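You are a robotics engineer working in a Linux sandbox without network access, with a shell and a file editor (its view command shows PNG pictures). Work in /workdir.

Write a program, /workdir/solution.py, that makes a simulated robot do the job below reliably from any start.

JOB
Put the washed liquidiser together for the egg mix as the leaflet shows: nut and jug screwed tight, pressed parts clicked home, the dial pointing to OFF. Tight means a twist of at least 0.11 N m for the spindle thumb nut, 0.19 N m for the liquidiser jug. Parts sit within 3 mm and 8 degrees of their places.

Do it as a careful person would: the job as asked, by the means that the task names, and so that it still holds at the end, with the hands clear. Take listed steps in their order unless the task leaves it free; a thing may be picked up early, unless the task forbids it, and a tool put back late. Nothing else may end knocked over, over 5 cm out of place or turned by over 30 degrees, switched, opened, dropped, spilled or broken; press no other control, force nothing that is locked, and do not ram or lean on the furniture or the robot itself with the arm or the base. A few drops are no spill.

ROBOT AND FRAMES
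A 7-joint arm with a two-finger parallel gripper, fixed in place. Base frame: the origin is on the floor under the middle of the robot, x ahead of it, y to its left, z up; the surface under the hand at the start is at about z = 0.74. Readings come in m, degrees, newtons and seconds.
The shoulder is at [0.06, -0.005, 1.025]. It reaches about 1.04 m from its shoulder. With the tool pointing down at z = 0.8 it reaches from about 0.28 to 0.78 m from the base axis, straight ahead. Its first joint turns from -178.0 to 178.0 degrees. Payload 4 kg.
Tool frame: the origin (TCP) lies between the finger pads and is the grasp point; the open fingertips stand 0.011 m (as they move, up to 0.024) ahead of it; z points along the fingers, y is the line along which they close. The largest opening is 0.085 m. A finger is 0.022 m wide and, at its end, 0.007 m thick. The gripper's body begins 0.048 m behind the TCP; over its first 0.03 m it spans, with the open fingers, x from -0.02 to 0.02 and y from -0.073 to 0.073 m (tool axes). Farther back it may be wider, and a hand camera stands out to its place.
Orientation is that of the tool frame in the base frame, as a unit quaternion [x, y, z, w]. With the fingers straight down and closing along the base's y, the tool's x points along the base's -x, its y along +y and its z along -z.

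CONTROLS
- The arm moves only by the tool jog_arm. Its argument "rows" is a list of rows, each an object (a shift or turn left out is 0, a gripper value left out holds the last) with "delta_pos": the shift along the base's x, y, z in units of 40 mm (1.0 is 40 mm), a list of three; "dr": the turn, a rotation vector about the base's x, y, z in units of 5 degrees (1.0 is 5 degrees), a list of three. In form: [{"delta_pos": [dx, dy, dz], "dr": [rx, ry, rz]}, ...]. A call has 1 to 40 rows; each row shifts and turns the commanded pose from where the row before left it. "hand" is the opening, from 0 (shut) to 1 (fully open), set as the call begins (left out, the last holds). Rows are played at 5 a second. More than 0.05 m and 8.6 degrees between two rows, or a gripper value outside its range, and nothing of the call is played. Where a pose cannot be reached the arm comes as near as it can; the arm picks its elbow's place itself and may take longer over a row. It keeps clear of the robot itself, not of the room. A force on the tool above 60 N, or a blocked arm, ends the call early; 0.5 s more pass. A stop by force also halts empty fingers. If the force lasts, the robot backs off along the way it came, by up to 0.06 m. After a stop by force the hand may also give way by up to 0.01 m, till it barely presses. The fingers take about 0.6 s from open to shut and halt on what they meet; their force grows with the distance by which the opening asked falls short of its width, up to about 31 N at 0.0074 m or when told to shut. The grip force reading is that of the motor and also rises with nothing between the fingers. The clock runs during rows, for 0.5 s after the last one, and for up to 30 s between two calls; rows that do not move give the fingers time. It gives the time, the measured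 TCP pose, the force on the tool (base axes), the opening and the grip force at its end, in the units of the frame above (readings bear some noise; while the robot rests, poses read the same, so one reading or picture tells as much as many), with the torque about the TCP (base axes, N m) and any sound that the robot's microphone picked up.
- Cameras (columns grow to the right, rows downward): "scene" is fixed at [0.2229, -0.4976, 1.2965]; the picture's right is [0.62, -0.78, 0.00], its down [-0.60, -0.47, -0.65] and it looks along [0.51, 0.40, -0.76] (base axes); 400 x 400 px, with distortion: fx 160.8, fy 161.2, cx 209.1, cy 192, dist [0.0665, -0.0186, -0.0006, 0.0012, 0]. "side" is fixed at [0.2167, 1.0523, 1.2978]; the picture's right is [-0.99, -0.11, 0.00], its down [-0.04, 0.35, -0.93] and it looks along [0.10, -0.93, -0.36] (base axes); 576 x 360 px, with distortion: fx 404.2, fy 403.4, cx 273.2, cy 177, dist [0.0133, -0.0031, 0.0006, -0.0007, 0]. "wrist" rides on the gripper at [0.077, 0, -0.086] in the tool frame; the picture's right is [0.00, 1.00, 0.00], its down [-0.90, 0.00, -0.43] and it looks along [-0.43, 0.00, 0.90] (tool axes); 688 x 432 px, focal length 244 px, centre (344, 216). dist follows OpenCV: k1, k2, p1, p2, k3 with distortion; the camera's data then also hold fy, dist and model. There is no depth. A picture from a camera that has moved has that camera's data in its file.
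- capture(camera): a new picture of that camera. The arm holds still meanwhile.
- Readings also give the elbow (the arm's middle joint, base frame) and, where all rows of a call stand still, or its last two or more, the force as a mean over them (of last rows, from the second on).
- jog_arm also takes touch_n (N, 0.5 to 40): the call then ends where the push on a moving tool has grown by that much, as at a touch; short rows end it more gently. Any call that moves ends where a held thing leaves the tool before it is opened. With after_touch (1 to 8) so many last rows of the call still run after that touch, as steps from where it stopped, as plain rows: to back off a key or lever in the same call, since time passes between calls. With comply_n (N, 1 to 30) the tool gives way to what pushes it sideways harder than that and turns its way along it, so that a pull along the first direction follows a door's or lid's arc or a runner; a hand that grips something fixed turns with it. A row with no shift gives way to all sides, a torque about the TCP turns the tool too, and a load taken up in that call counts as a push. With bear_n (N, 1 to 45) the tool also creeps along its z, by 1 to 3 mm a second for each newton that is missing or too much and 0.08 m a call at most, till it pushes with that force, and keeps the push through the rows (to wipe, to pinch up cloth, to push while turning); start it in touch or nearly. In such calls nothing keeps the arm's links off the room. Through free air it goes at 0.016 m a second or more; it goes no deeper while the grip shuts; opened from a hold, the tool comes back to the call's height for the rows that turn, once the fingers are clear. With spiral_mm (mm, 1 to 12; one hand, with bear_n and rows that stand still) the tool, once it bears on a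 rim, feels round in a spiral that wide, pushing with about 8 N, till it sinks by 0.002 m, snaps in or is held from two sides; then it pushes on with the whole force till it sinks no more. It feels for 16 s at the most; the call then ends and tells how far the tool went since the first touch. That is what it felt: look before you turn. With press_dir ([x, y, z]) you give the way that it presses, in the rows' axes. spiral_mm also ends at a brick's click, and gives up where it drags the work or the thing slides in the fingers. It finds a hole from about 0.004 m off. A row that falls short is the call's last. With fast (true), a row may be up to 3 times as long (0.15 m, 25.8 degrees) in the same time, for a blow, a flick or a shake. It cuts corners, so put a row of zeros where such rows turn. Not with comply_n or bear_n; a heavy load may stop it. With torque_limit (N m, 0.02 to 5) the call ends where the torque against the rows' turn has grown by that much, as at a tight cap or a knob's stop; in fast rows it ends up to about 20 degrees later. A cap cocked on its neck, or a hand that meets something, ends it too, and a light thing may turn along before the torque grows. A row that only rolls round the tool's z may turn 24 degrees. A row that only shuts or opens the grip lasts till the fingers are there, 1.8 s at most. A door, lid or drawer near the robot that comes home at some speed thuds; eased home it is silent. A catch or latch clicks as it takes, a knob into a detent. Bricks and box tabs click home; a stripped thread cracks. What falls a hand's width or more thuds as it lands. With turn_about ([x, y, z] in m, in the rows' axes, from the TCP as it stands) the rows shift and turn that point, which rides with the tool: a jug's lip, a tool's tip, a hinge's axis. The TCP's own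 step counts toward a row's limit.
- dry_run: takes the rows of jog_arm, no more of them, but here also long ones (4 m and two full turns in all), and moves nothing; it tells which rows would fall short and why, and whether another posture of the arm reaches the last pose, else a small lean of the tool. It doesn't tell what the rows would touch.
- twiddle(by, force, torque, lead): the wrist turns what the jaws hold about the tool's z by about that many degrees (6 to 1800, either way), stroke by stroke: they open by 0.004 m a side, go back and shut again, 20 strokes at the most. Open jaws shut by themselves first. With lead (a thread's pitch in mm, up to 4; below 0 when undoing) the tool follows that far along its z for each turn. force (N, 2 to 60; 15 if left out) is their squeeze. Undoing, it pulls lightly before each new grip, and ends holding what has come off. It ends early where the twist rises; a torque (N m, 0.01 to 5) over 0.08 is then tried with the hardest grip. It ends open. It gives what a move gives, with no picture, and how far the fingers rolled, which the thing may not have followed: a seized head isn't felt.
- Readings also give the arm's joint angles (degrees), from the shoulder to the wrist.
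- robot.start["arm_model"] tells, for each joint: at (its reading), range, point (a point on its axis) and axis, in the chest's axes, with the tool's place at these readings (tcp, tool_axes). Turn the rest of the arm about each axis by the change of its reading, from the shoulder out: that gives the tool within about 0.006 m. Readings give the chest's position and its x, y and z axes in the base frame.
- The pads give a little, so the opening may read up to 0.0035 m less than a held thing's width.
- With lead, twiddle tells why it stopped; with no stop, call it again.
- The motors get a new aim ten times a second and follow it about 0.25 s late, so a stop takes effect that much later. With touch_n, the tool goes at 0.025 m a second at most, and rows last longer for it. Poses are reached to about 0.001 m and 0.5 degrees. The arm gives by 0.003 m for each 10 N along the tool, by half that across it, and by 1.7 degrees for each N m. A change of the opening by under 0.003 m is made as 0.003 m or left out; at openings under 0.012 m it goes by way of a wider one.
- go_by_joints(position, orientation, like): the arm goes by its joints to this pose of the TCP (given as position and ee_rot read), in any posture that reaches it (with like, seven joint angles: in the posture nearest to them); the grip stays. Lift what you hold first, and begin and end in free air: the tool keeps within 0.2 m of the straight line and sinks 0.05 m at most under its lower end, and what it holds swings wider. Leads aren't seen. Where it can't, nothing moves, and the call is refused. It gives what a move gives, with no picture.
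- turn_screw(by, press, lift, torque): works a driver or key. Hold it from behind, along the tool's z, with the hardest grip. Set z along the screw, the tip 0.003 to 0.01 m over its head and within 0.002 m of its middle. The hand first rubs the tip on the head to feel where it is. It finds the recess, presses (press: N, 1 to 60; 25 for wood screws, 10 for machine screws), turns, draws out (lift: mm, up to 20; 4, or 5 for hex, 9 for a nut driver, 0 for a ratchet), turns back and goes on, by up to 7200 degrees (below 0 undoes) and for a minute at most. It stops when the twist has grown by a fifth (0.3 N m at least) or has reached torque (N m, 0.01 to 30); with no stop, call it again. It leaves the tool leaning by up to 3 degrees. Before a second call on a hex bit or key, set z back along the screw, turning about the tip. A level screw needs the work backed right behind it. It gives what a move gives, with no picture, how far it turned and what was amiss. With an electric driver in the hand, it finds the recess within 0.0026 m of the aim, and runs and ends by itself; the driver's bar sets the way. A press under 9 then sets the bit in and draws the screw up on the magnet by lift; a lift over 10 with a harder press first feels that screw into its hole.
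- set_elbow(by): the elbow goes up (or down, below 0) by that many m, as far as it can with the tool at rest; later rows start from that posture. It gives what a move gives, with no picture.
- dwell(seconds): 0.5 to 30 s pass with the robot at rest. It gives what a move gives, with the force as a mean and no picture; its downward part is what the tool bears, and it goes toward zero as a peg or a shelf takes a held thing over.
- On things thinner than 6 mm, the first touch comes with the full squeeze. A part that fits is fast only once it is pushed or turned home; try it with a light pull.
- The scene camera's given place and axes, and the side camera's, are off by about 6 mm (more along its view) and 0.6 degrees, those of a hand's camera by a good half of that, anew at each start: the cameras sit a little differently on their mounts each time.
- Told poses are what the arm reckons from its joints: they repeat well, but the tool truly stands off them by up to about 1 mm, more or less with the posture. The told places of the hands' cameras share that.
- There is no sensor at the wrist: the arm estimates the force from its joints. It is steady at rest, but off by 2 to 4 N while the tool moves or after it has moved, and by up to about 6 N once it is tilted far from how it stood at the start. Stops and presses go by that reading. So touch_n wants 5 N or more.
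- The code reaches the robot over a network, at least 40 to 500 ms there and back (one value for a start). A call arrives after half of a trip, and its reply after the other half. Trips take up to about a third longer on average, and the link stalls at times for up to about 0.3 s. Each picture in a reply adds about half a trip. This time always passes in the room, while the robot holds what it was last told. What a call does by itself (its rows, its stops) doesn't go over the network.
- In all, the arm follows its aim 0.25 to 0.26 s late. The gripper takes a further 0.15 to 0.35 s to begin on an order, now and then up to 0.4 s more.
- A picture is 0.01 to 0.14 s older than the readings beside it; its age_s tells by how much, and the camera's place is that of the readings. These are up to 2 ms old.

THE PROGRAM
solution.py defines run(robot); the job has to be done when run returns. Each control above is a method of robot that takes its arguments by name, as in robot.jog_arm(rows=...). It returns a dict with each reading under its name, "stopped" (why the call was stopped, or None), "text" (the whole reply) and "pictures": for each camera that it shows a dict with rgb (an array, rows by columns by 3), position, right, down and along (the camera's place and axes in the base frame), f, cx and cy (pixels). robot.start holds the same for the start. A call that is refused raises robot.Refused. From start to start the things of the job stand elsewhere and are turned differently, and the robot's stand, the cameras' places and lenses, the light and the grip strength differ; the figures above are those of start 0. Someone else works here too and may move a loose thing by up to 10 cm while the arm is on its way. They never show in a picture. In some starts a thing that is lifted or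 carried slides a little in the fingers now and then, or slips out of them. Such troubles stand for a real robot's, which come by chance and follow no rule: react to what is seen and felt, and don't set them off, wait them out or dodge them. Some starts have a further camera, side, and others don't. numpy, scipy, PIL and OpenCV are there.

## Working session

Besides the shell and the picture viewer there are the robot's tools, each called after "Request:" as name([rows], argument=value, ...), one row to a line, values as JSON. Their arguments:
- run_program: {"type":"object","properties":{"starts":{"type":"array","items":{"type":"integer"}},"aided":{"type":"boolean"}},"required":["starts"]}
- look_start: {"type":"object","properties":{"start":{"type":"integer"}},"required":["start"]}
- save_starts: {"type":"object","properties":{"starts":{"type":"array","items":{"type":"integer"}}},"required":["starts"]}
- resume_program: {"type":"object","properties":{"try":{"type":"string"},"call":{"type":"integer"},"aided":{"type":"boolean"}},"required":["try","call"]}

Start 0 reads:
time: 0.0
position: [0.4279, 0.1678, 1.0479]
ee_rot: [0.0, 1.0, -0.001, 0.0]
force: [0.0, 0.0, 0.0]
ft_torque: [0.0, 0.0, 0.0]
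width: 0.0851
grip_force: 0.0
joint angles: [-1.9, 17.0, -35.2, 89.4, 10.0, 76.8, 145.6]
elbow: [0.179, -0.0101, 1.428]
chest position: [-0.0001, 0.0, 1.025]
chest axes: [[1.0, 0.0, 0.0], [0.0, 1.0, 0.0], [0.0, 0.0, 1.0]]
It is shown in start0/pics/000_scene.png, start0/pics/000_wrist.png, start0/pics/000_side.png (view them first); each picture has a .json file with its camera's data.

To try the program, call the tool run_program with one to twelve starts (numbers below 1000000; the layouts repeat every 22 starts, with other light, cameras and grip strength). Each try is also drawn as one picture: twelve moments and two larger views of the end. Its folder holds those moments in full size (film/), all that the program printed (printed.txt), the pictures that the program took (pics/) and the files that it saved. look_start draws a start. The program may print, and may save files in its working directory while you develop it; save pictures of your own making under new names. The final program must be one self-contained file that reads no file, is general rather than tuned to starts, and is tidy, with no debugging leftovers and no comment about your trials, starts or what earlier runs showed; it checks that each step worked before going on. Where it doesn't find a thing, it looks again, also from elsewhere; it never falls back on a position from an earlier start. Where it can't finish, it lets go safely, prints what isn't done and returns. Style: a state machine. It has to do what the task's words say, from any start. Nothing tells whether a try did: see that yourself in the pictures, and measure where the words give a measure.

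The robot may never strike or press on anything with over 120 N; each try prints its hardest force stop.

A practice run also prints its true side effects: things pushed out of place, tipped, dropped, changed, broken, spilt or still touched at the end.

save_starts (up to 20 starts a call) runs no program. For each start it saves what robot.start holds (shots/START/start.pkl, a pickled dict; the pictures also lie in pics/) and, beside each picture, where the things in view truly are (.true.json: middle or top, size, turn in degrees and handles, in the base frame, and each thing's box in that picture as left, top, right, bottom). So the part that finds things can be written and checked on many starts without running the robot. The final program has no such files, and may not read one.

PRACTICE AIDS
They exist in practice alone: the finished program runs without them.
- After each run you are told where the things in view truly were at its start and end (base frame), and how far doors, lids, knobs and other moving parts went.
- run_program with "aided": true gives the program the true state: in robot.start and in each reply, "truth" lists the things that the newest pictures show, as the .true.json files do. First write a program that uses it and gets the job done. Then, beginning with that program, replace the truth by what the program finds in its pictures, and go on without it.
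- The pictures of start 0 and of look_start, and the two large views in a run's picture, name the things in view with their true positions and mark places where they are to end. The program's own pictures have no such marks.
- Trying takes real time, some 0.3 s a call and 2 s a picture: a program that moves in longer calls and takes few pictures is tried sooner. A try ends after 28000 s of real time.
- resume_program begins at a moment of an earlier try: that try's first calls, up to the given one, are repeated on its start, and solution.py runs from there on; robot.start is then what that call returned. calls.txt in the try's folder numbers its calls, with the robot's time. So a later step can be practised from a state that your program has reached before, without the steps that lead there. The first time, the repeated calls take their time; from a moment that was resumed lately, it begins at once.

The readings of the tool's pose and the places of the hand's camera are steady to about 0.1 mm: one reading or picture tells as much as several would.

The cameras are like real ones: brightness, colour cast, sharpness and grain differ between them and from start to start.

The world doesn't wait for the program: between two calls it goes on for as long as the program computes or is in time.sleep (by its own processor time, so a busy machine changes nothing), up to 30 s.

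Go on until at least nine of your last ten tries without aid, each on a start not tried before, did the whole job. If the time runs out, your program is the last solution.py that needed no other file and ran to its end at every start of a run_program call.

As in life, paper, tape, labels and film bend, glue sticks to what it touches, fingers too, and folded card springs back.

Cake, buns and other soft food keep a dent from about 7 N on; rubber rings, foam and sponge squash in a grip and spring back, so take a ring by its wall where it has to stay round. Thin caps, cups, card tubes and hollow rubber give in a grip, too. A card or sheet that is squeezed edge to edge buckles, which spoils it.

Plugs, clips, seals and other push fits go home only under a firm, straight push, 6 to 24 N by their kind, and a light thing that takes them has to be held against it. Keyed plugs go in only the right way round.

```bash
cd /workdir; ls -laR . | head -50; cat start0/pics/*.json; nproc; python3 -c "import cv2, scipy, numpy; print(cv2.__version__, scipy.__version__, numpy.__version__)"
```

```text
.:
total 16
drwxr-xr-x  4 agent agent 4096 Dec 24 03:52 .
drwxr-xr-x 22 root  root  4096 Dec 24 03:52 ..
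drwxr-xr-x  2 agent agent 4096 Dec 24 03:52 pics
drwxr-xr-x  3 agent agent 4096 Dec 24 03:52 start0

./pics:
total 8
drwxr-xr-x 2 agent agent 4096 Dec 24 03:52 .
drwxr-xr-x 4 agent agent 4096 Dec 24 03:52 ..

./start0:
total 12
drwxr-xr-x 3 agent agent 4096 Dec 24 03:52 .
drwxr-xr-x 4 agent agent 4096 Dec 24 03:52 ..
drwxr-xr-x 2 agent agent 4096 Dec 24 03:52 pics

./start0/pics:
total 976
drwxr-xr-x 2 agent agent   4096 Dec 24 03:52 .
drwxr-xr-x 3 agent agent   4096 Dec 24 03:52 ..
-rw-r--r-- 1 agent agent    278 Jan  1  1970 000_scene.json
-rw-r--r-- 1 agent agent 253180 Jan  1  1970 000_scene.png
-rw-r--r-- 1 agent agent    277 Jan  1  1970 000_side.json
-rw-r--r-- 1 agent agent 314879 Jan  1  1970 000_side.png
-rw-r--r-- 1 agent agent    194 Jan  1  1970 000_wrist.json
-rw-r--r-- 1 agent agent 408090 Jan  1  1970 000_wrist.png
{"position": [0.2229, -0.4976, 1.2965], "right": [0.6209, -0.7839, 0.0], "down": [-0.5955, -0.4717, -0.6502], "along": [0.5097, 0.4037, -0.7597], "f": 160.8, "cx": 209.1, "cy": 192.0, "fy": 161.2, "dist": [0.0665, -0.0186, -0.0006, 0.0012, 0], "model": "radial", "age_s": 0.019}{"position": [0.2167, 1.0523, 1.2978], "right": [-0.994, -0.1091, 0.0], "down": [-0.0389, 0.3548, -0.9341], "along": [0.1019, -0.9286, -0.3569], "f": 404.2, "cx": 273.2, "cy": 177.0, "fy": 403.4, "dist": [0.0133, -0.0031, 0.0006, -0.0007, 0], "model": "radial", "age_s": 0.021}{"position": [0.3509, 0.1681, 1.1348], "right": [-0.0, 1.0, -0.0001], "down": [0.9026, 0.0001, 0.4305], "along": [0.4305, -0.0001, -0.9026], "f": 243.7, "cx": 344.0, "cy": 216.0, "age_s": 0.028}2
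4.12.0 1.16.1 2.3.5
```

View /workdir/start0/pics/000_scene.png

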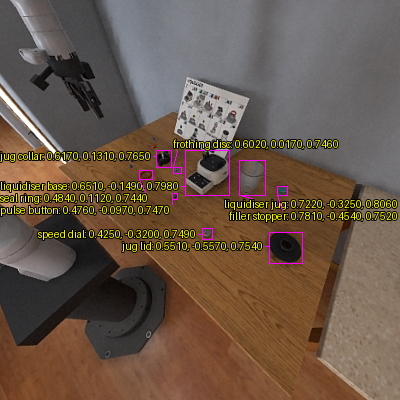

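View /workdir/start0/pics/000_wrist.png

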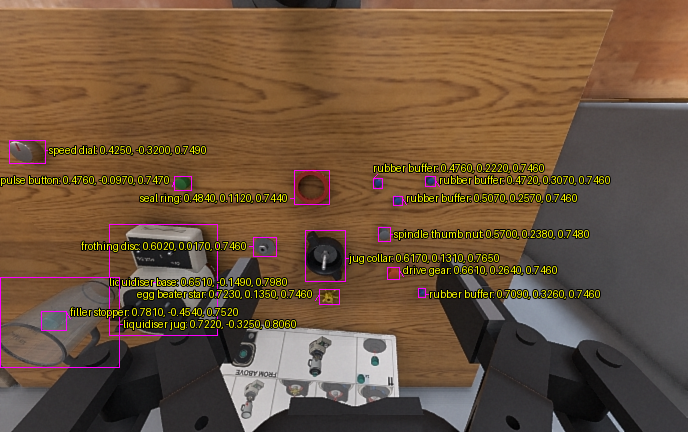

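View /workdir/start0/pics/000_side.png

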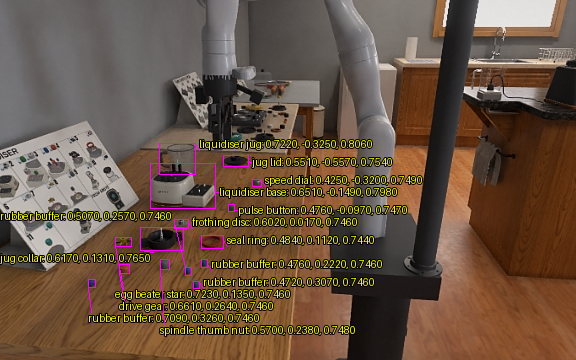

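Request:
save_starts(starts=[0,1,2,3,4,5,6,7,8,9,10,11,12,13,14,15,16,17,18,19])

```text
shots/0: start.pkl, pics/000_scene.true.json, pics/000_wrist.true.json, pics/000_side.true.json
shots/1: start.pkl, pics/000_scene.true.json, pics/000_wrist.true.json, pics/000_side.true.json
shots/2: start.pkl, pics/000_scene.true.json, pics/000_wrist.true.json, pics/000_side.true.json
shots/3: start.pkl, pics/000_scene.true.json, pics/000_wrist.true.json, pics/000_side.true.json
shots/4: start.pkl, pics/000_scene.true.json, pics/000_wrist.true.json, pics/000_side.true.json
shots/5: start.pkl, pics/000_scene.true.json, pics/000_wrist.true.json, pics/000_side.true.json
shots/6: start.pkl, pics/000_scene.true.json, pics/000_wrist.true.json, pics/000_side.true.json
shots/7: start.pkl, pics/000_scene.true.json, pics/000_wrist.true.json, pics/000_side.true.json
shots/8: start.pkl, pics/000_scene.true.json, pics/000_wrist.true.json, pics/000_side.true.json
shots/9: start.pkl, pics/000_scene.true.json, pics/000_wrist.true.json, pics/000_side.true.json
shots/10: start.pkl, pics/000_scene.true.json, pics/000_wrist.true.json, pics/000_side.true.json
shots/11: start.pkl, pics/000_scene.true.json, pics/000_wrist.true.json, pics/000_side.true.json
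shots/12: start.pkl, pics/000_scene.true.json, pics/000_wrist.true.json, pics/000_side.true.json
shots/13: start.pkl, pics/000_scene.true.json, pics/000_wrist.true.json, pics/000_side.true.json
shots/14: start.pkl, pics/000_scene.true.json, pics/000_wrist.true.json, pics/000_side.true.json
shots/15: start.pkl, pics/000_scene.true.json, pics/000_wrist.true.json, pics/000_side.true.json
shots/16: start.pkl, pics/000_scene.true.json, pics/000_wrist.true.json, pics/000_side.true.json
shots/17: start.pkl, pics/000_scene.true.json, pics/000_wrist.true.json, pics/000_side.true.json
shots/18: start.pkl, pics/000_scene.true.json, pics/000_wrist.true.json, pics/000_side.true.json
shots/19: start.pkl, pics/000_scene.true.json, pics/000_wrist.true.json, pics/000_side.true.json
```

```bash
cd /workdir; ls shots/0 shots/0/pics; cat shots/0/pics/000_side.true.json; echo; python3 -c "
import pickle
d=pickle.load(open('shots/0/start.pkl','rb'))
for k,v in d.items():
    if k!='pictures': print(k, v)
for k,v in d['pictures'].items(): print(k, {a:(b if a!='rgb' else b.shape) for a,b in v.items()})
"
```

```text
shots/0:
pics
start.pkl

shots/0/pics:
000_scene.json
000_scene.png
000_scene.true.json
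000_side.json
000_side.png
000_side.true.json
000_wrist.json
000_wrist.png
000_wrist.true.json
{"time_s": 0.0, "things": [{"name": "liquidiser base", "centre": [0.651, -0.149, 0.798], "size": [0.132, 0.194, 0.116], "yaw": -95.0, "tilt": 0, "foot_top_z": [0.74, 0.856], "box": [150, 163, 215, 208]}, {"name": "jug collar", "centre": [0.617, 0.131, 0.765], "size": [0.108, 0.072, 0.05], "yaw": 28.0, "tilt": 0, "foot_top_z": [0.74, 0.79], "box": [140, 227, 183, 250]}, {"name": "seal ring", "centre": [0.484, 0.112, 0.744], "size": [0.058, 0.058, 0.008], "yaw": 72.0, "tilt": 0, "foot_top_z": [0.74, 0.748], "box": [201, 235, 223, 248]}, {"name": "frothing disc", "centre": [0.602, 0.017, 0.746], "size": [0.04, 0.04, 0.013], "yaw": -67.0, "tilt": 0, "foot_top_z": [0.74, 0.753], "box": [174, 219, 188, 228]}, {"name": "egg beater star", "centre": [0.723, 0.135, 0.746], "size": [0.04, 0.036, 0.013], "yaw": 140.0, "tilt": 0, "foot_top_z": [0.74, 0.753], "box": [115, 237, 131, 246]}, {"name": "drive gear", "centre": [0.661, 0.264, 0.746], "size": [0.022, 0.022, 0.012], "yaw": 70.0, "tilt": 0, "foot_top_z": [0.74, 0.752], "box": [119, 264, 129, 273]}, {"name": "rubber buffer", "centre": [0.709, 0.326, 0.746], "size": [0.013, 0.013, 0.013], "yaw": 128.0, "tilt": 0, "foot_top_z": [0.74, 0.753], "box": [88, 279, 95, 287]}, {"name": "rubber buffer", "centre": [0.476, 0.222, 0.746], "size": [0.013, 0.013, 0.013], "yaw": 9.0, "tilt": 0, "foot_top_z": [0.74, 0.753], "box": [201, 259, 207, 267]}, {"name": "rubber buffer", "centre": [0.507, 0.257, 0.746], "size": [0.013, 0.013, 0.013], "yaw": -62.0, "tilt": 0, "foot_top_z": [0.74, 0.753], "box": [185, 267, 191, 275]}, {"name": "rubber buffer", "centre": [0.472, 0.307, 0.746], "size": [0.013, 0.013, 0.013], "yaw": -63.0, "tilt": 0, "foot_top_z": [0.74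, 0.753], "box": [193, 281, 199, 288]}, {"name": "spindle thumb nut", "centre": [0.57, 0.238, 0.748], "size": [0.02, 0.02, 0.017], "yaw": -95.0, "tilt": 0, "foot_top_z": [0.74, 0.757], "box": [160, 259, 169, 269]}, {"name": "liquidiser jug", "centre": [0.722, -0.325, 0.806], "size": [0.134, 0.098, 0.132], "yaw": 7.0, "tilt": 0, "foot_top_z": [0.74, 0.872], "box": [159, 143, 195, 174]}, {"name": "jug lid", "centre": [0.551, -0.557, 0.754], "size": [0.102, 0.102, 0.028], "yaw": 31.0, "tilt": 0, "foot_top_z": [0.74, 0.768], "box": [223, 155, 248, 166]}, {"name": "filler stopper", "centre": [0.781, -0.454, 0.752], "size": [0.034, 0.034, 0.025], "yaw": -66.0, "tilt": 0, "foot_top_z": [0.74, 0.765]}, {"name": "speed dial", "centre": [0.425, -0.32, 0.749], "size": [0.032, 0.032, 0.018], "yaw": 84.0, "tilt": 0, "foot_top_z": [0.74, 0.758], "box": [252, 179, 261, 186]}, {"name": "pulse button", "centre": [0.476, -0.097, 0.747], "size": [0.02, 0.02, 0.015], "yaw": 73.0, "tilt": 0, "foot_top_z": [0.74, 0.755], "box": [228, 204, 234, 211]}]}
stopped None
text time: 0.0
position: [0.4279, 0.1678, 1.0479]
ee_rot: [0.0, 1.0, -0.001, 0.0]
force: [0.0, 0.0, 0.0]
ft_torque: [0.0, 0.0, 0.0]
width: 0.0851
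grip_force: 0.0
joint angles: [-1.9, 17.0, -35.2, 89.4, 10.0, 76.8, 145.6]
elbow: [0.179, -0.0101, 1.428]
chest position: [-0.0001, 0.0, 1.025]
chest axes: [[1.0, 0.0, 0.0], [0.0, 1.0, 0.0], [0.0, 0.0, 1.0]]
time 0.0
position [0.4279, 0.1678, 1.0479]
ee_rot [0.0, 1.0, -0.001, 0.0]
force [0.0, 0.0, 0.0]
ft_torque [0.0, 0.0, 0.0]
width 0.0851
grip_force 0.0
joint angles [-1.9, 17.0, -35.2, 89.4, 10.0, 76.8, 145.6]
elbow [0.179, -0.0101, 1.428]
chest position [-0.0001, 0.0, 1.025]
chest axes [[1.0, 0.0, 0.0], [0.0, 1.0, 0.0], [0.0, 0.0, 1.0]]
arm_model {'at': [-1.88, 16.99, -35.16, 89.42, 10.0, 76.8, 145.62], 'range': [[-175.0, 175.0], [-126.0, 126.0], [-175.0, 175.0], [2.0, 145.0], [-175.0, 175.0], [-117.0, 117.0], [-175.0, 175.0]], 'point': [[0.06, 0.0, -0.1284], [0.0598, -0.0054, 0.0], [0.121, -0.0138, 0.2012], [0.1791, -0.0104, 0.4035], [0.3432, 0.1095, 0.3568], [0.4282, 0.1679, 0.3325], [0.428, 0.1678, 0.1651]], 'axis': [[0.0, 0.0, 1.0], [0.0328, 0.9995, 0.0], [-0.292, 0.0096, -0.9564], [-0.5237, 0.8351, 0.1682], [-0.8032, -0.5499, 0.2292], [-0.5651, 0.825, -0.0008], [0.0002, 0.0011, 1.0]], 'slides': [False, False, False, False, False, False, False], 'tcp': [0.428, 0.1677, 0.023], 'tool_axes': [[-1.0, -0.0005, 0.0002], [-0.0005, 1.0, -0.0011], [-0.0002, -0.0011, -1.0]]}
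scene {'position': array([ 0.2229, -0.4976,  1.2965]), 'right': array([ 0.6209, -0.7839,  0.    ]), 'down': array([-0.5955, -0.4717, -0.6502]), 'along': array([ 0.5097,  0.4037, -0.7597]), 'f': 160.8, 'cx': 209.1, 'cy': 192.0, 'fy': 161.2, 'dist': array([ 0.0665, -0.0186, -0.0006,  0.0012,  0.    ]), 'model': 'radial', 'age_s': 0.019, 'rgb': (400, 400, 3)}
wrist {'position': array([0.3509, 0.1681, 1.1348]), 'right': array([-0.e+00,  1.e+00, -1.e-04]), 'down': array([9.026e-01, 1.000e-04, 4.305e-01]), 'along': array([ 4.305e-01, -1.000e-04, -9.026e-01]), 'f': 243.7, 'cx': 344.0, 'cy': 216.0, 'age_s': 0.028, 'rgb': (432, 688, 3)}
side {'position': array([0.2167, 1.0523, 1.2978]), 'right': array([-0.994 , -0.1091,  0.    ]), 'down': array([-0.0389,  0.3548, -0.9341]), 'along': array([ 0.1019, -0.9286, -0.3569]), 'f': 404.2, 'cx': 273.2, 'cy': 177.0, 'fy': 403.4, 'dist': array([ 0.0133, -0.0031,  0.0006, -0.0007,  0.    ]), 'model': 'radial', 'age_s': 0.021, 'rgb': (360, 576, 3)}
```

Request:
save_starts(starts=[20,21,22,23,24,25,26,27,28,29,30,31,32,33,34,35,36,37,38,39])

```text
shots/20: start.pkl, pics/000_scene.true.json, pics/000_wrist.true.json, pics/000_side.true.json
shots/21: start.pkl, pics/000_scene.true.json, pics/000_wrist.true.json, pics/000_side.true.json
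shots/22: start.pkl, pics/000_scene.true.json, pics/000_wrist.true.json, pics/000_side.true.json
shots/23: start.pkl, pics/000_scene.true.json, pics/000_wrist.true.json, pics/000_side.true.json
shots/24: start.pkl, pics/000_scene.true.json, pics/000_wrist.true.json, pics/000_side.true.json
shots/25: start.pkl, pics/000_scene.true.json, pics/000_wrist.true.json, pics/000_side.true.json
shots/26: start.pkl, pics/000_scene.true.json, pics/000_wrist.true.json, pics/000_side.true.json
shots/27: start.pkl, pics/000_scene.true.json, pics/000_wrist.true.json, pics/000_side.true.json
shots/28: start.pkl, pics/000_scene.true.json, pics/000_wrist.true.json, pics/000_side.true.json
shots/29: start.pkl, pics/000_scene.true.json, pics/000_wrist.true.json, pics/000_side.true.json
shots/30: start.pkl, pics/000_scene.true.json, pics/000_wrist.true.json, pics/000_side.true.json
shots/31: start.pkl, pics/000_scene.true.json, pics/000_wrist.true.json, pics/000_side.true.json
shots/32: start.pkl, pics/000_scene.true.json, pics/000_wrist.true.json, pics/000_side.true.json
shots/33: start.pkl, pics/000_scene.true.json, pics/000_wrist.true.json, pics/000_side.true.json
shots/34: start.pkl, pics/000_scene.true.json, pics/000_wrist.true.json, pics/000_side.true.json
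shots/35: start.pkl, pics/000_scene.true.json, pics/000_wrist.true.json, pics/000_side.true.json
shots/36: start.pkl, pics/000_scene.true.json, pics/000_wrist.true.json, pics/000_side.true.json
shots/37: start.pkl, pics/000_scene.true.json, pics/000_wrist.true.json, pics/000_side.true.json
shots/38: start.pkl, pics/000_scene.true.json, pics/000_wrist.true.json, pics/000_side.true.json
shots/39: start.pkl, pics/000_scene.true.json, pics/000_wrist.true.json, pics/000_side.true.json
```

```bash
cd /workdir; cat > lay.py <<'E'
import pickle,json,glob,numpy as np
for s in range(40):
    d=pickle.load(open(f'shots/{s}/start.pkl','rb'))
    T={}
    for f in glob.glob(f'shots/{s}/pics/*.true.json'):
        for t in json.load(open(f))['things']:
            T[(t['name'],tuple(t['centre']))]=t
    print('==',s,d['position'],d['ee_rot'],d['chest position'],list(d['pictures']),d['pictures']['wrist']['f'],d['pictures']['wrist']['rgb'].shape, d['joint angles'])
    if s<4 or s==22:
      for k in sorted(T): t=T[k]; print('  ',t['name'],t['centre'],t['size'],t['yaw'],t['tilt'],t['foot_top_z'], {a:b for a,b in t.items() if a not in('name','centre','size','yaw','tilt','foot_top_z','box')})
E
python3 lay.py
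```

```text
== 0 [0.4279, 0.1678, 1.0479] [0.0, 1.0, -0.001, 0.0] [-0.0001, 0.0, 1.025] ['scene', 'wrist', 'side'] 243.7 (432, 688, 3) [-1.9, 17.0, -35.2, 89.4, 10.0, 76.8, 145.6]
   drive gear [0.661, 0.264, 0.746] [0.022, 0.022, 0.012] 70.0 0 [0.74, 0.752] {}
   egg beater star [0.723, 0.135, 0.746] [0.04, 0.036, 0.013] 140.0 0 [0.74, 0.753] {}
   filler stopper [0.781, -0.454, 0.752] [0.034, 0.034, 0.025] -66.0 0 [0.74, 0.765] {}
   frothing disc [0.602, 0.017, 0.746] [0.04, 0.04, 0.013] -67.0 0 [0.74, 0.753] {}
   jug collar [0.617, 0.131, 0.765] [0.108, 0.072, 0.05] 28.0 0 [0.74, 0.79] {}
   jug lid [0.551, -0.557, 0.754] [0.102, 0.102, 0.028] 31.0 0 [0.74, 0.768] {}
   liquidiser base [0.651, -0.149, 0.798] [0.132, 0.194, 0.116] -95.0 0 [0.74, 0.856] {}
   liquidiser jug [0.722, -0.325, 0.806] [0.134, 0.098, 0.132] 7.0 0 [0.74, 0.872] {}
   pulse button [0.476, -0.097, 0.747] [0.02, 0.02, 0.015] 73.0 0 [0.74, 0.755] {}
   rubber buffer [0.472, 0.307, 0.746] [0.013, 0.013, 0.013] -63.0 0 [0.74, 0.753] {}
   rubber buffer [0.476, 0.222, 0.746] [0.013, 0.013, 0.013] 9.0 0 [0.74, 0.753] {}
   rubber buffer [0.507, 0.257, 0.746] [0.013, 0.013, 0.013] -62.0 0 [0.74, 0.753] {}
   rubber buffer [0.709, 0.326, 0.746] [0.013, 0.013, 0.013] 128.0 0 [0.74, 0.753] {}
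   seal ring [0.484, 0.112, 0.744] [0.058, 0.058, 0.008] 72.0 0 [0.74, 0.748] {}
   speed dial [0.425, -0.32, 0.749] [0.032, 0.032, 0.018] 84.0 0 [0.74, 0.758] {}
   spindle thumb nut [0.57, 0.238, 0.748] [0.02, 0.02, 0.017] -95.0 0 [0.74, 0.757] {}
== 1 [0.3945, -0.3369, 1.0224] [0.0, 1.0, 0.0, 0.0] [0.0001, 0.0001, 1.0246] ['scene', 'wrist', 'side'] 243.7 (432, 688, 3) [-44.3, 23.8, 1.6, 80.6, -0.7, 75.6, -134.0]
   drive gear [0.736, -0.057, 0.746] [0.022, 0.022, 0.012] -156.0 0 [0.74, 0.752] {}
   egg beater star [0.559, 0.238, 0.746] [0.04, 0.036, 0.013] -134.0 0 [0.74, 0.753] {}
   filler stopper [0.765, -0.217, 0.752] [0.034, 0.034, 0.025] 37.0 0 [0.74, 0.765] {}
   frothing disc [0.627, 0.027, 0.746] [0.04, 0.04, 0.013] 140.0 0 [0.74, 0.753] {}
   jug collar [0.667, 0.203, 0.765] [0.108, 0.072, 0.05] 43.0 0 [0.74, 0.79] {}
   jug lid [0.415, -0.402, 0.754] [0.102, 0.102, 0.028] 17.0 0 [0.74, 0.768] {}
   liquidiser base [0.57, -0.149, 0.798] [0.132, 0.194, 0.116] -86.0 0 [0.74, 0.856] {}
   liquidiser jug [0.663, -0.337, 0.806] [0.134, 0.098, 0.132] -178.0 0 [0.74, 0.872] {}
   pulse button [0.527, 0.093, 0.747] [0.02, 0.02, 0.015] -171.0 0 [0.74, 0.755] {}
   rubber buffer [0.411, 0.08, 0.746] [0.013, 0.013, 0.013] 119.0 0 [0.74, 0.753] {}
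   rubber buffer [0.445, -0.052, 0.746] [0.013, 0.013, 0.013] -114.0 0 [0.74, 0.753] {}
   rubber buffer [0.469, 0.112, 0.746] [0.013, 0.013, 0.013] 83.0 0 [0.74, 0.753] {}
   rubber buffer [0.568, 0.119, 0.746] [0.013, 0.013, 0.013] 86.0 0 [0.74, 0.753] {}
   seal ring [0.296, 0.122, 0.744] [0.058, 0.058, 0.008] -3.0 0 [0.74, 0.748] {}
   speed dial [0.62, -0.043, 0.749] [0.032, 0.032, 0.018] 1.0 0 [0.74, 0.758] {}
   spindle thumb nut [0.542, -0.002, 0.748] [0.02, 0.02, 0.017] -108.0 0 [0.74, 0.757] {}
== 2 [0.3353, -0.3158, 1.1007] [0.0, 1.0, -0.002, 0.001] [0.0, 0.0, 1.0248] ['scene', 'wrist', 'side'] 243.7 (432, 688, 3) [-37.5, 14.3, 15.5, 80.1, -3.8, 85.9, -127.1]
   drive gear [0.712, -0.045, 0.746] [0.022, 0.022, 0.012] -129.0 0 [0.74, 0.752] {}
   egg beater star [0.68, 0.417, 0.746] [0.04, 0.036, 0.013] 62.0 0 [0.74, 0.753] {}
   filler stopper [0.838, -0.183, 0.752] [0.034, 0.034, 0.025] 32.0 0 [0.74, 0.765] {}
   frothing disc [0.594, 0.037, 0.746] [0.04, 0.04, 0.013] 39.0 0 [0.74, 0.753] {}
   jug collar [0.6, 0.165, 0.765] [0.108, 0.072, 0.05] 44.0 0 [0.74, 0.79] {}
   jug lid [0.435, -0.57, 0.754] [0.102, 0.102, 0.028] 165.0 0 [0.74, 0.768] {}
   liquidiser base [0.645, -0.177, 0.798] [0.132, 0.194, 0.116] -98.0 0 [0.74, 0.856] {}
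   liquidiser jug [0.704, -0.345, 0.806] [0.134, 0.098, 0.132] -94.0 0 [0.74, 0.872] {}
   pulse button [0.384, -0.321, 0.747] [0.02, 0.02, 0.015] 104.0 0 [0.74, 0.755] {}
   rubber buffer [0.531, 0.305, 0.746] [0.013, 0.013, 0.013] 178.0 0 [0.74, 0.753] {}
   rubber buffer [0.585, -0.042, 0.746] [0.013, 0.013, 0.013] -148.0 0 [0.74, 0.753] {}
   rubber buffer [0.724, 0.141, 0.746] [0.013, 0.013, 0.013] -177.0 0 [0.74, 0.753] {}
   seal ring [0.609, 0.322, 0.744] [0.058, 0.058, 0.008] 107.0 0 [0.74, 0.748] {}
   speed dial [0.437, -0.272, 0.749] [0.032, 0.032, 0.018] 73.0 0 [0.74, 0.758] {}
   spindle thumb nut [0.783, 0.325, 0.748] [0.02, 0.02, 0.017] -159.0 0 [0.74, 0.757] {}
== 3 [0.4314, 0.1592, 1.0827] [0.0, 1.0, 0.0, 0.0] [-0.0, -0.0001, 1.0248] ['scene', 'wrist', 'side'] 243.7 (432, 688, 3) [-19.1, 23.0, -62.6, 83.7, 20.3, 85.5, 136.8]
   drive gear [0.611, -0.061, 0.746] [0.022, 0.022, 0.012] 35.0 0 [0.74, 0.752] {}
   egg beater star [0.721, 0.406, 0.746] [0.04, 0.036, 0.013] 91.0 0 [0.74, 0.753] {}
   filler stopper [0.616, -0.525, 0.752] [0.034, 0.034, 0.025] -75.0 0 [0.74, 0.765] {}
   frothing disc [0.394, 0.091, 0.746] [0.04, 0.04, 0.013] -81.0 0 [0.74, 0.753] {}
   jug collar [0.556, 0.191, 0.765] [0.108, 0.072, 0.05] 174.0 0 [0.74, 0.79] {}
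   jug lid [0.542, -0.417, 0.754] [0.102, 0.102, 0.028] 111.0 0 [0.74, 0.768] {}
   liquidiser base [0.477, -0.225, 0.798] [0.132, 0.194, 0.116] -102.0 0 [0.74, 0.856] {}
   liquidiser jug [0.746, -0.275, 0.806] [0.134, 0.098, 0.132] 62.0 0 [0.74, 0.872] {}
   rubber buffer [0.389, 0.201, 0.746] [0.013, 0.013, 0.013] 135.0 0 [0.74, 0.753] {}
   rubber buffer [0.418, 0.33, 0.746] [0.013, 0.013, 0.013] 155.0 0 [0.74, 0.753] {}
   rubber buffer [0.54, -0.032, 0.746] [0.013, 0.013, 0.013] -123.0 0 [0.74, 0.753] {}
   rubber buffer [0.609, 0.258, 0.746] [0.013, 0.013, 0.013] 49.0 0 [0.74, 0.753] {}
   seal ring [0.663, 0.17, 0.744] [0.058, 0.058, 0.008] -97.0 0 [0.74, 0.748] {}
   speed dial [0.654, -0.156, 0.749] [0.032, 0.032, 0.018] 30.0 0 [0.74, 0.758] {}
   spindle thumb nut [0.684, 0.314, 0.748] [0.02, 0.02, 0.017] -105.0 0 [0.74, 0.757] {}
== 4 [0.3821, 0.2554, 1.1201] [0.0, 1.0, 0.0, 0.0] [-0.0, -0.0001, 1.0249] ['scene', 'wrist', 'side'] 243.7 (432, 688, 3) [36.0, 13.4, -3.0, 77.4, 0.7, 89.1, 141.1]
== 5 [0.4203, 0.186, 1.0689] [0.001, 1.0, -0.001, 0.0] [0.0, 0.0001, 1.0248] ['scene', 'wrist', 'side'] 243.7 (432, 688, 3) [2.1, 16.2, -33.7, 86.1, 9.0, 80.5, 143.7]
== 6 [0.3914, -0.2415, 1.1217] [0.002, 1.0, -0.001, 0.0] [-0.0002, -0.0001, 1.0247] ['scene', 'wrist', 'side'] 243.7 (432, 688, 3) [-13.6, 13.7, 30.3, 78.3, -6.8, 89.8, -136.9]
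== 7 [0.4029, -0.2001, 1.1202] [0.0, 1.0, 0.0, 0.0] [0.0001, 0.0001, 1.0248] ['scene', 'wrist', 'side'] 243.7 (432, 688, 3) [-7.9, 11.7, 29.1, 80.9, -5.7, 88.9, -143.4]
== 8 [0.4186, 0.0841, 1.1213] [-0.001, 1.0, 0.001, 0.0] [0.0, 0.0001, 1.0248] ['scene', 'wrist', 'side'] 243.7 (432, 688, 3) [-39.7, 20.5, -75.3, 83.1, 19.7, 91.3, 145.9]
== 9 [0.3292, -0.3202, 1.1001] [0.0, 1.0, 0.0, -0.001] [0.0001, 0.0001, 1.025] ['scene', 'wrist', 'side'] 243.7 (432, 688, 3) [-34.8, 14.6, 20.7, 80.2, -5.0, 86.2, -124.8]
== 10 [-0.0089, -0.4603, 1.0312] [0.001, 1.0, -0.002, 0.0] [-0.0001, 0.0001, 1.0248] ['scene', 'wrist', 'side'] 243.7 (432, 688, 3) [-97.5, 22.1, 1.8, 81.5, -0.7, 76.2, -80.7]
== 11 [0.3981, -0.2298, 1.1161] [-0.001, 1.0, 0.0, 0.0] [-0.0001, -0.0002, 1.0248] ['scene', 'wrist', 'side'] 243.7 (432, 688, 3) [-15.3, 13.2, 25.4, 79.4, -5.7, 88.6, -139.7]
== 12 [0.4243, 0.179, 1.0698] [0.0, 1.0, 0.0, 0.001] [-0.0001, 0.0, 1.0248] ['scene', 'wrist', 'side'] 243.7 (432, 688, 3) [1.3, 16.0, -33.2, 86.1, 8.9, 80.4, 145.1]
== 13 [-0.0334, -0.375, 1.0654] [0.0, 1.0, 0.0, -0.001] [0.0001, -0.0001, 1.0247] ['scene', 'wrist', 'side'] 243.7 (432, 688, 3) [-103.2, 10.8, 1.2, 90.9, -0.2, 78.4, -75.6]
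== 14 [0.4853, -0.245, 1.0418] [0.0, 1.0, 0.0, 0.002] [-0.0001, -0.0001, 1.0249] ['scene', 'wrist', 'side'] 243.7 (432, 688, 3) [-8.3, 27.5, 36.2, 75.5, -16.0, 81.9, -136.5]
== 15 [0.4985, -0.2175, 1.0364] [-0.002, 1.0, -0.002, 0.0] [-0.0001, -0.0001, 1.0249] ['scene', 'wrist', 'side'] 243.7 (432, 688, 3) [-3.2, 27.9, 38.7, 76.5, -17.1, 81.3, -138.8]
== 16 [0.4593, -0.0204, 1.0188] [0.0, 1.0, 0.001, 0.001] [-0.0, -0.0, 1.0247] ['scene', 'wrist', 'side'] 243.7 (432, 688, 3) [123.3, -43.3, 85.8, 96.8, 43.2, 87.8, 138.9]
== 17 [0.2494, -0.2822, 1.1092] [0.0, 1.0, 0.0, 0.0] [0.0001, 0.0001, 1.0248] ['scene', 'wrist', 'side'] 243.7 (432, 688, 3) [-53.7, 3.5, 2.9, 91.2, -0.2, 85.2, -123.4]
== 18 [0.3928, 0.2393, 1.1213] [0.0, 1.0, 0.0, 0.0] [-0.0, -0.0001, 1.0247] ['scene', 'wrist', 'side'] 243.7 (432, 688, 3) [28.7, 13.5, -9.2, 77.3, 2.2, 89.3, 142.3]
== 19 [0.4582, -0.0414, 1.0844] [0.002, 1.0, -0.001, 0.001] [0.0002, 0.0001, 1.0247] ['scene', 'wrist', 'side'] 243.7 (432, 688, 3) [121.7, -43.0, 78.7, 87.2, 42.9, 99.7, 141.8]
== 20 [0.4373, -0.3225, 1.068] [0.0, 1.0, 0.0, 0.0] [-0.0001, 0.0001, 1.0246] ['scene', 'wrist', 'side'] 243.7 (432, 688, 3) [-31.0, 25.9, 16.4, 69.4, -7.1, 85.6, -133.6]
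== 21 [0.4343, -0.1512, 1.0657] [0.0, 1.0, 0.0, 0.0] [-0.0001, 0.0, 1.0249] ['scene', 'wrist', 'side'] 243.7 (432, 688, 3) [-4.2, 13.2, 23.1, 88.5, -5.2, 79.3, -152.2]
== 22 [0.4673, -0.2784, 1.0248] [-0.001, 1.0, -0.001, 0.001] [-0.0001, -0.0001, 1.0247] ['scene', 'wrist', 'side'] 243.7 (432, 688, 3) [-17.2, 27.3, 28.1, 77.1, -12.7, 78.5, -134.7]
   drive gear [0.661, 0.264, 0.746] [0.022, 0.022, 0.012] 70.0 0 [0.74, 0.752] {}
   egg beater star [0.723, 0.135, 0.746] [0.04, 0.036, 0.013] 140.0 0 [0.74, 0.753] {}
   filler stopper [0.781, -0.454, 0.752] [0.034, 0.034, 0.025] -66.0 0 [0.74, 0.765] {}
   frothing disc [0.602, 0.017, 0.746] [0.04, 0.04, 0.013] -67.0 0 [0.74, 0.753] {}
   jug collar [0.617, 0.131, 0.765] [0.108, 0.072, 0.05] 28.0 0 [0.74, 0.79] {}
   jug lid [0.551, -0.557, 0.754] [0.102, 0.102, 0.028] 31.0 0 [0.74, 0.768] {}
   liquidiser base [0.651, -0.149, 0.798] [0.132, 0.194, 0.116] -95.0 0 [0.74, 0.856] {}
   liquidiser jug [0.722, -0.325, 0.806] [0.134, 0.098, 0.132] 7.0 0 [0.74, 0.872] {}
   pulse button [0.476, -0.097, 0.747] [0.02, 0.02, 0.015] 73.0 0 [0.74, 0.755] {}
   rubber buffer [0.476, 0.222, 0.746] [0.013, 0.013, 0.013] 9.0 0 [0.74, 0.753] {}
   rubber buffer [0.507, 0.257, 0.746] [0.013, 0.013, 0.013] -62.0 0 [0.74, 0.753] {}
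   rubber buffer [0.709, 0.326, 0.746] [0.013, 0.013, 0.013] 128.0 0 [0.74, 0.753] {}
   seal ring [0.484, 0.112, 0.744] [0.058, 0.058, 0.008] 72.0 0 [0.74, 0.748] {}
   speed dial [0.425, -0.32, 0.749] [0.032, 0.032, 0.018] 84.0 0 [0.74, 0.758] {}
   spindle thumb nut [0.57, 0.238, 0.748] [0.02, 0.02, 0.017] -95.0 0 [0.74, 0.757] {}
== 23 [0.2486, -0.2822, 1.1176] [0.0, 1.0, 0.0, 0.0] [0.0001, -0.0002, 1.0249] ['scene', 'wrist', 'side'] 243.7 (432, 688, 3) [-53.8, 3.4, 2.9, 89.8, -0.2, 86.8, -123.3]
== 24 [0.4339, 0.1519, 1.0381] [0.002, 1.0, 0.0, -0.001] [0.0001, -0.0002, 1.0247] ['scene', 'wrist', 'side'] 243.7 (432, 688, 3) [-19.3, 24.0, -60.1, 90.5, 21.1, 77.9, 136.7]
== 25 [0.4559, 0.0584, 1.0709] [0.0, 1.0, 0.0, 0.0] [-0.0, -0.0001, 1.0248] ['scene', 'wrist', 'side'] 243.7 (432, 688, 3) [-35.0, 23.1, -63.6, 86.2, 20.7, 83.5, 150.9]
== 26 [0.4581, -0.0295, 1.0319] [-0.001, 1.0, 0.0, -0.001] [-0.0001, 0.0, 1.025] ['scene', 'wrist', 'side'] 243.7 (432, 688, 3) [123.9, -49.7, 77.3, 95.0, 48.4, 96.4, 134.1]
== 27 [0.4406, 0.1315, 1.1008] [0.0, 1.0, 0.0, 0.0] [-0.0, 0.0001, 1.0249] ['scene', 'wrist', 'side'] 243.7 (432, 688, 3) [-25.6, 24.7, -69.0, 81.0, 23.0, 89.7, 138.4]
== 28 [0.4825, 0.2498, 1.0684] [-0.001, 1.0, -0.001, 0.0] [-0.0001, 0.0001, 1.0248] ['scene', 'wrist', 'side'] 243.7 (432, 688, 3) [17.1, 26.9, -23.0, 69.4, 10.3, 85.6, 141.5]
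== 29 [0.5376, -0.0763, 1.0211] [0.0, 1.0, 0.0, 0.0] [0.0, 0.0, 1.0248] ['scene', 'wrist', 'side'] 243.7 (432, 688, 3) [17.6, 28.8, 44.1, 79.9, -20.0, 79.2, -153.4]
== 30 [0.5144, -0.1753, 1.0285] [0.0, 1.0, 0.0, 0.001] [-0.0001, 0.0, 1.025] ['scene', 'wrist', 'side'] 243.7 (432, 688, 3) [4.0, 28.5, 41.8, 78.2, -18.8, 80.3, -142.6]
== 31 [0.1207, -0.4432, 1.0654] [-0.001, 1.0, 0.001, 0.0] [0.0002, 0.0001, 1.0248] ['scene', 'wrist', 'side'] 243.7 (432, 688, 3) [-70.5, 19.1, 17.3, 80.2, -5.6, 81.6, -92.2]
== 32 [0.3478, -0.2916, 1.1193] [0.0, 1.0, -0.001, 0.0] [-0.0, 0.0, 1.0247] ['scene', 'wrist', 'side'] 243.7 (432, 688, 3) [-28.2, 13.2, 23.2, 78.6, -5.2, 89.1, -129.1]
== 33 [0.1358, -0.4125, 1.0498] [-0.002, 1.0, 0.0, 0.0] [0.0001, -0.0001, 1.0249] ['scene', 'wrist', 'side'] 243.7 (432, 688, 3) [-79.3, 15.6, 0.7, 87.4, -0.2, 77.0, -99.9]
== 34 [0.481, -0.1157, 1.0815] [-0.001, 1.0, 0.0, 0.0] [0.0002, 0.0, 1.0248] ['scene', 'wrist', 'side'] 243.7 (432, 688, 3) [4.9, 17.9, 29.2, 80.2, -8.7, 84.1, -155.9]
== 35 [0.0986, -0.4488, 1.0479] [-0.001, 1.0, 0.001, 0.001] [0.0001, 0.0002, 1.0248] ['scene', 'wrist', 'side'] 243.7 (432, 688, 3) [-84.9, 19.8, 0.5, 81.7, -0.3, 78.5, -94.4]
== 36 [0.4604, -0.1534, 1.0657] [-0.001, 1.0, 0.0, -0.001] [-0.0, 0.0, 1.0249] ['scene', 'wrist', 'side'] 243.7 (432, 688, 3) [9.8, 19.1, 43.9, 84.3, -13.2, 82.0, -145.5]
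== 37 [0.209, -0.4099, 1.0731] [-0.001, 1.0, -0.001, 0.0] [0.0001, 0.0002, 1.0248] ['scene', 'wrist', 'side'] 243.7 (432, 688, 3) [-68.6, 17.1, 2.3, 81.0, -0.7, 81.8, -109.1]
== 38 [0.4359, 0.2067, 1.0179] [-0.001, 1.0, 0.001, 0.0] [-0.0, 0.0001, 1.025] ['scene', 'wrist', 'side'] 243.7 (432, 688, 3) [1.4, 22.6, -39.2, 89.0, 14.6, 73.5, 137.5]
== 39 [0.0084, -0.3761, 1.0836] [-0.001, 1.0, 0.0, 0.0] [0.0, 0.0, 1.0248] ['scene', 'wrist', 'side'] 243.7 (432, 688, 3) [-96.6, 9.4, 1.8, 89.2, -0.3, 81.5, -81.6]
```

```bash
cd /workdir; mkdir -p v; python3 -c "
from PIL import Image
ims=[Image.open(f'shots/{s}/pics/000_side.png') for s in range(12)]
print([i.size for i in ims])
W,H=576,360
o=Image.new('RGB',(W*3,H*4))
for i,m in enumerate(ims): o.paste(m.resize((W,int(m.size[1]*W/m.size[0]))),((i%3)*W,(i//3)*H))
o.save('v/a.png')
ims=[Image.open(f'shots/{s}/pics/000_wrist.png') for s in range(12)]
W,H=688,432
o=Image.new('RGB',(W*3,H*4))
for i,m in enumerate(ims): o.paste(m,((i%3)*W,(i//3)*H))
o.save('v/b.png')
ims=[Image.open(f'shots/{s}/pics/000_wrist.png') for s in range(12,24)]
o=Image.new('RGB',(W*3,H*4))
for i,m in enumerate(ims): o.paste(m,((i%3)*W,(i//3)*H))
o.save('v/c.png')
"
```

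```text
[(576, 360), (576, 360), (576, 360), (576, 360), (576, 360), (576, 360), (576, 360), (576, 360), (576, 360), (576, 360), (576, 360), (576, 360)]
```

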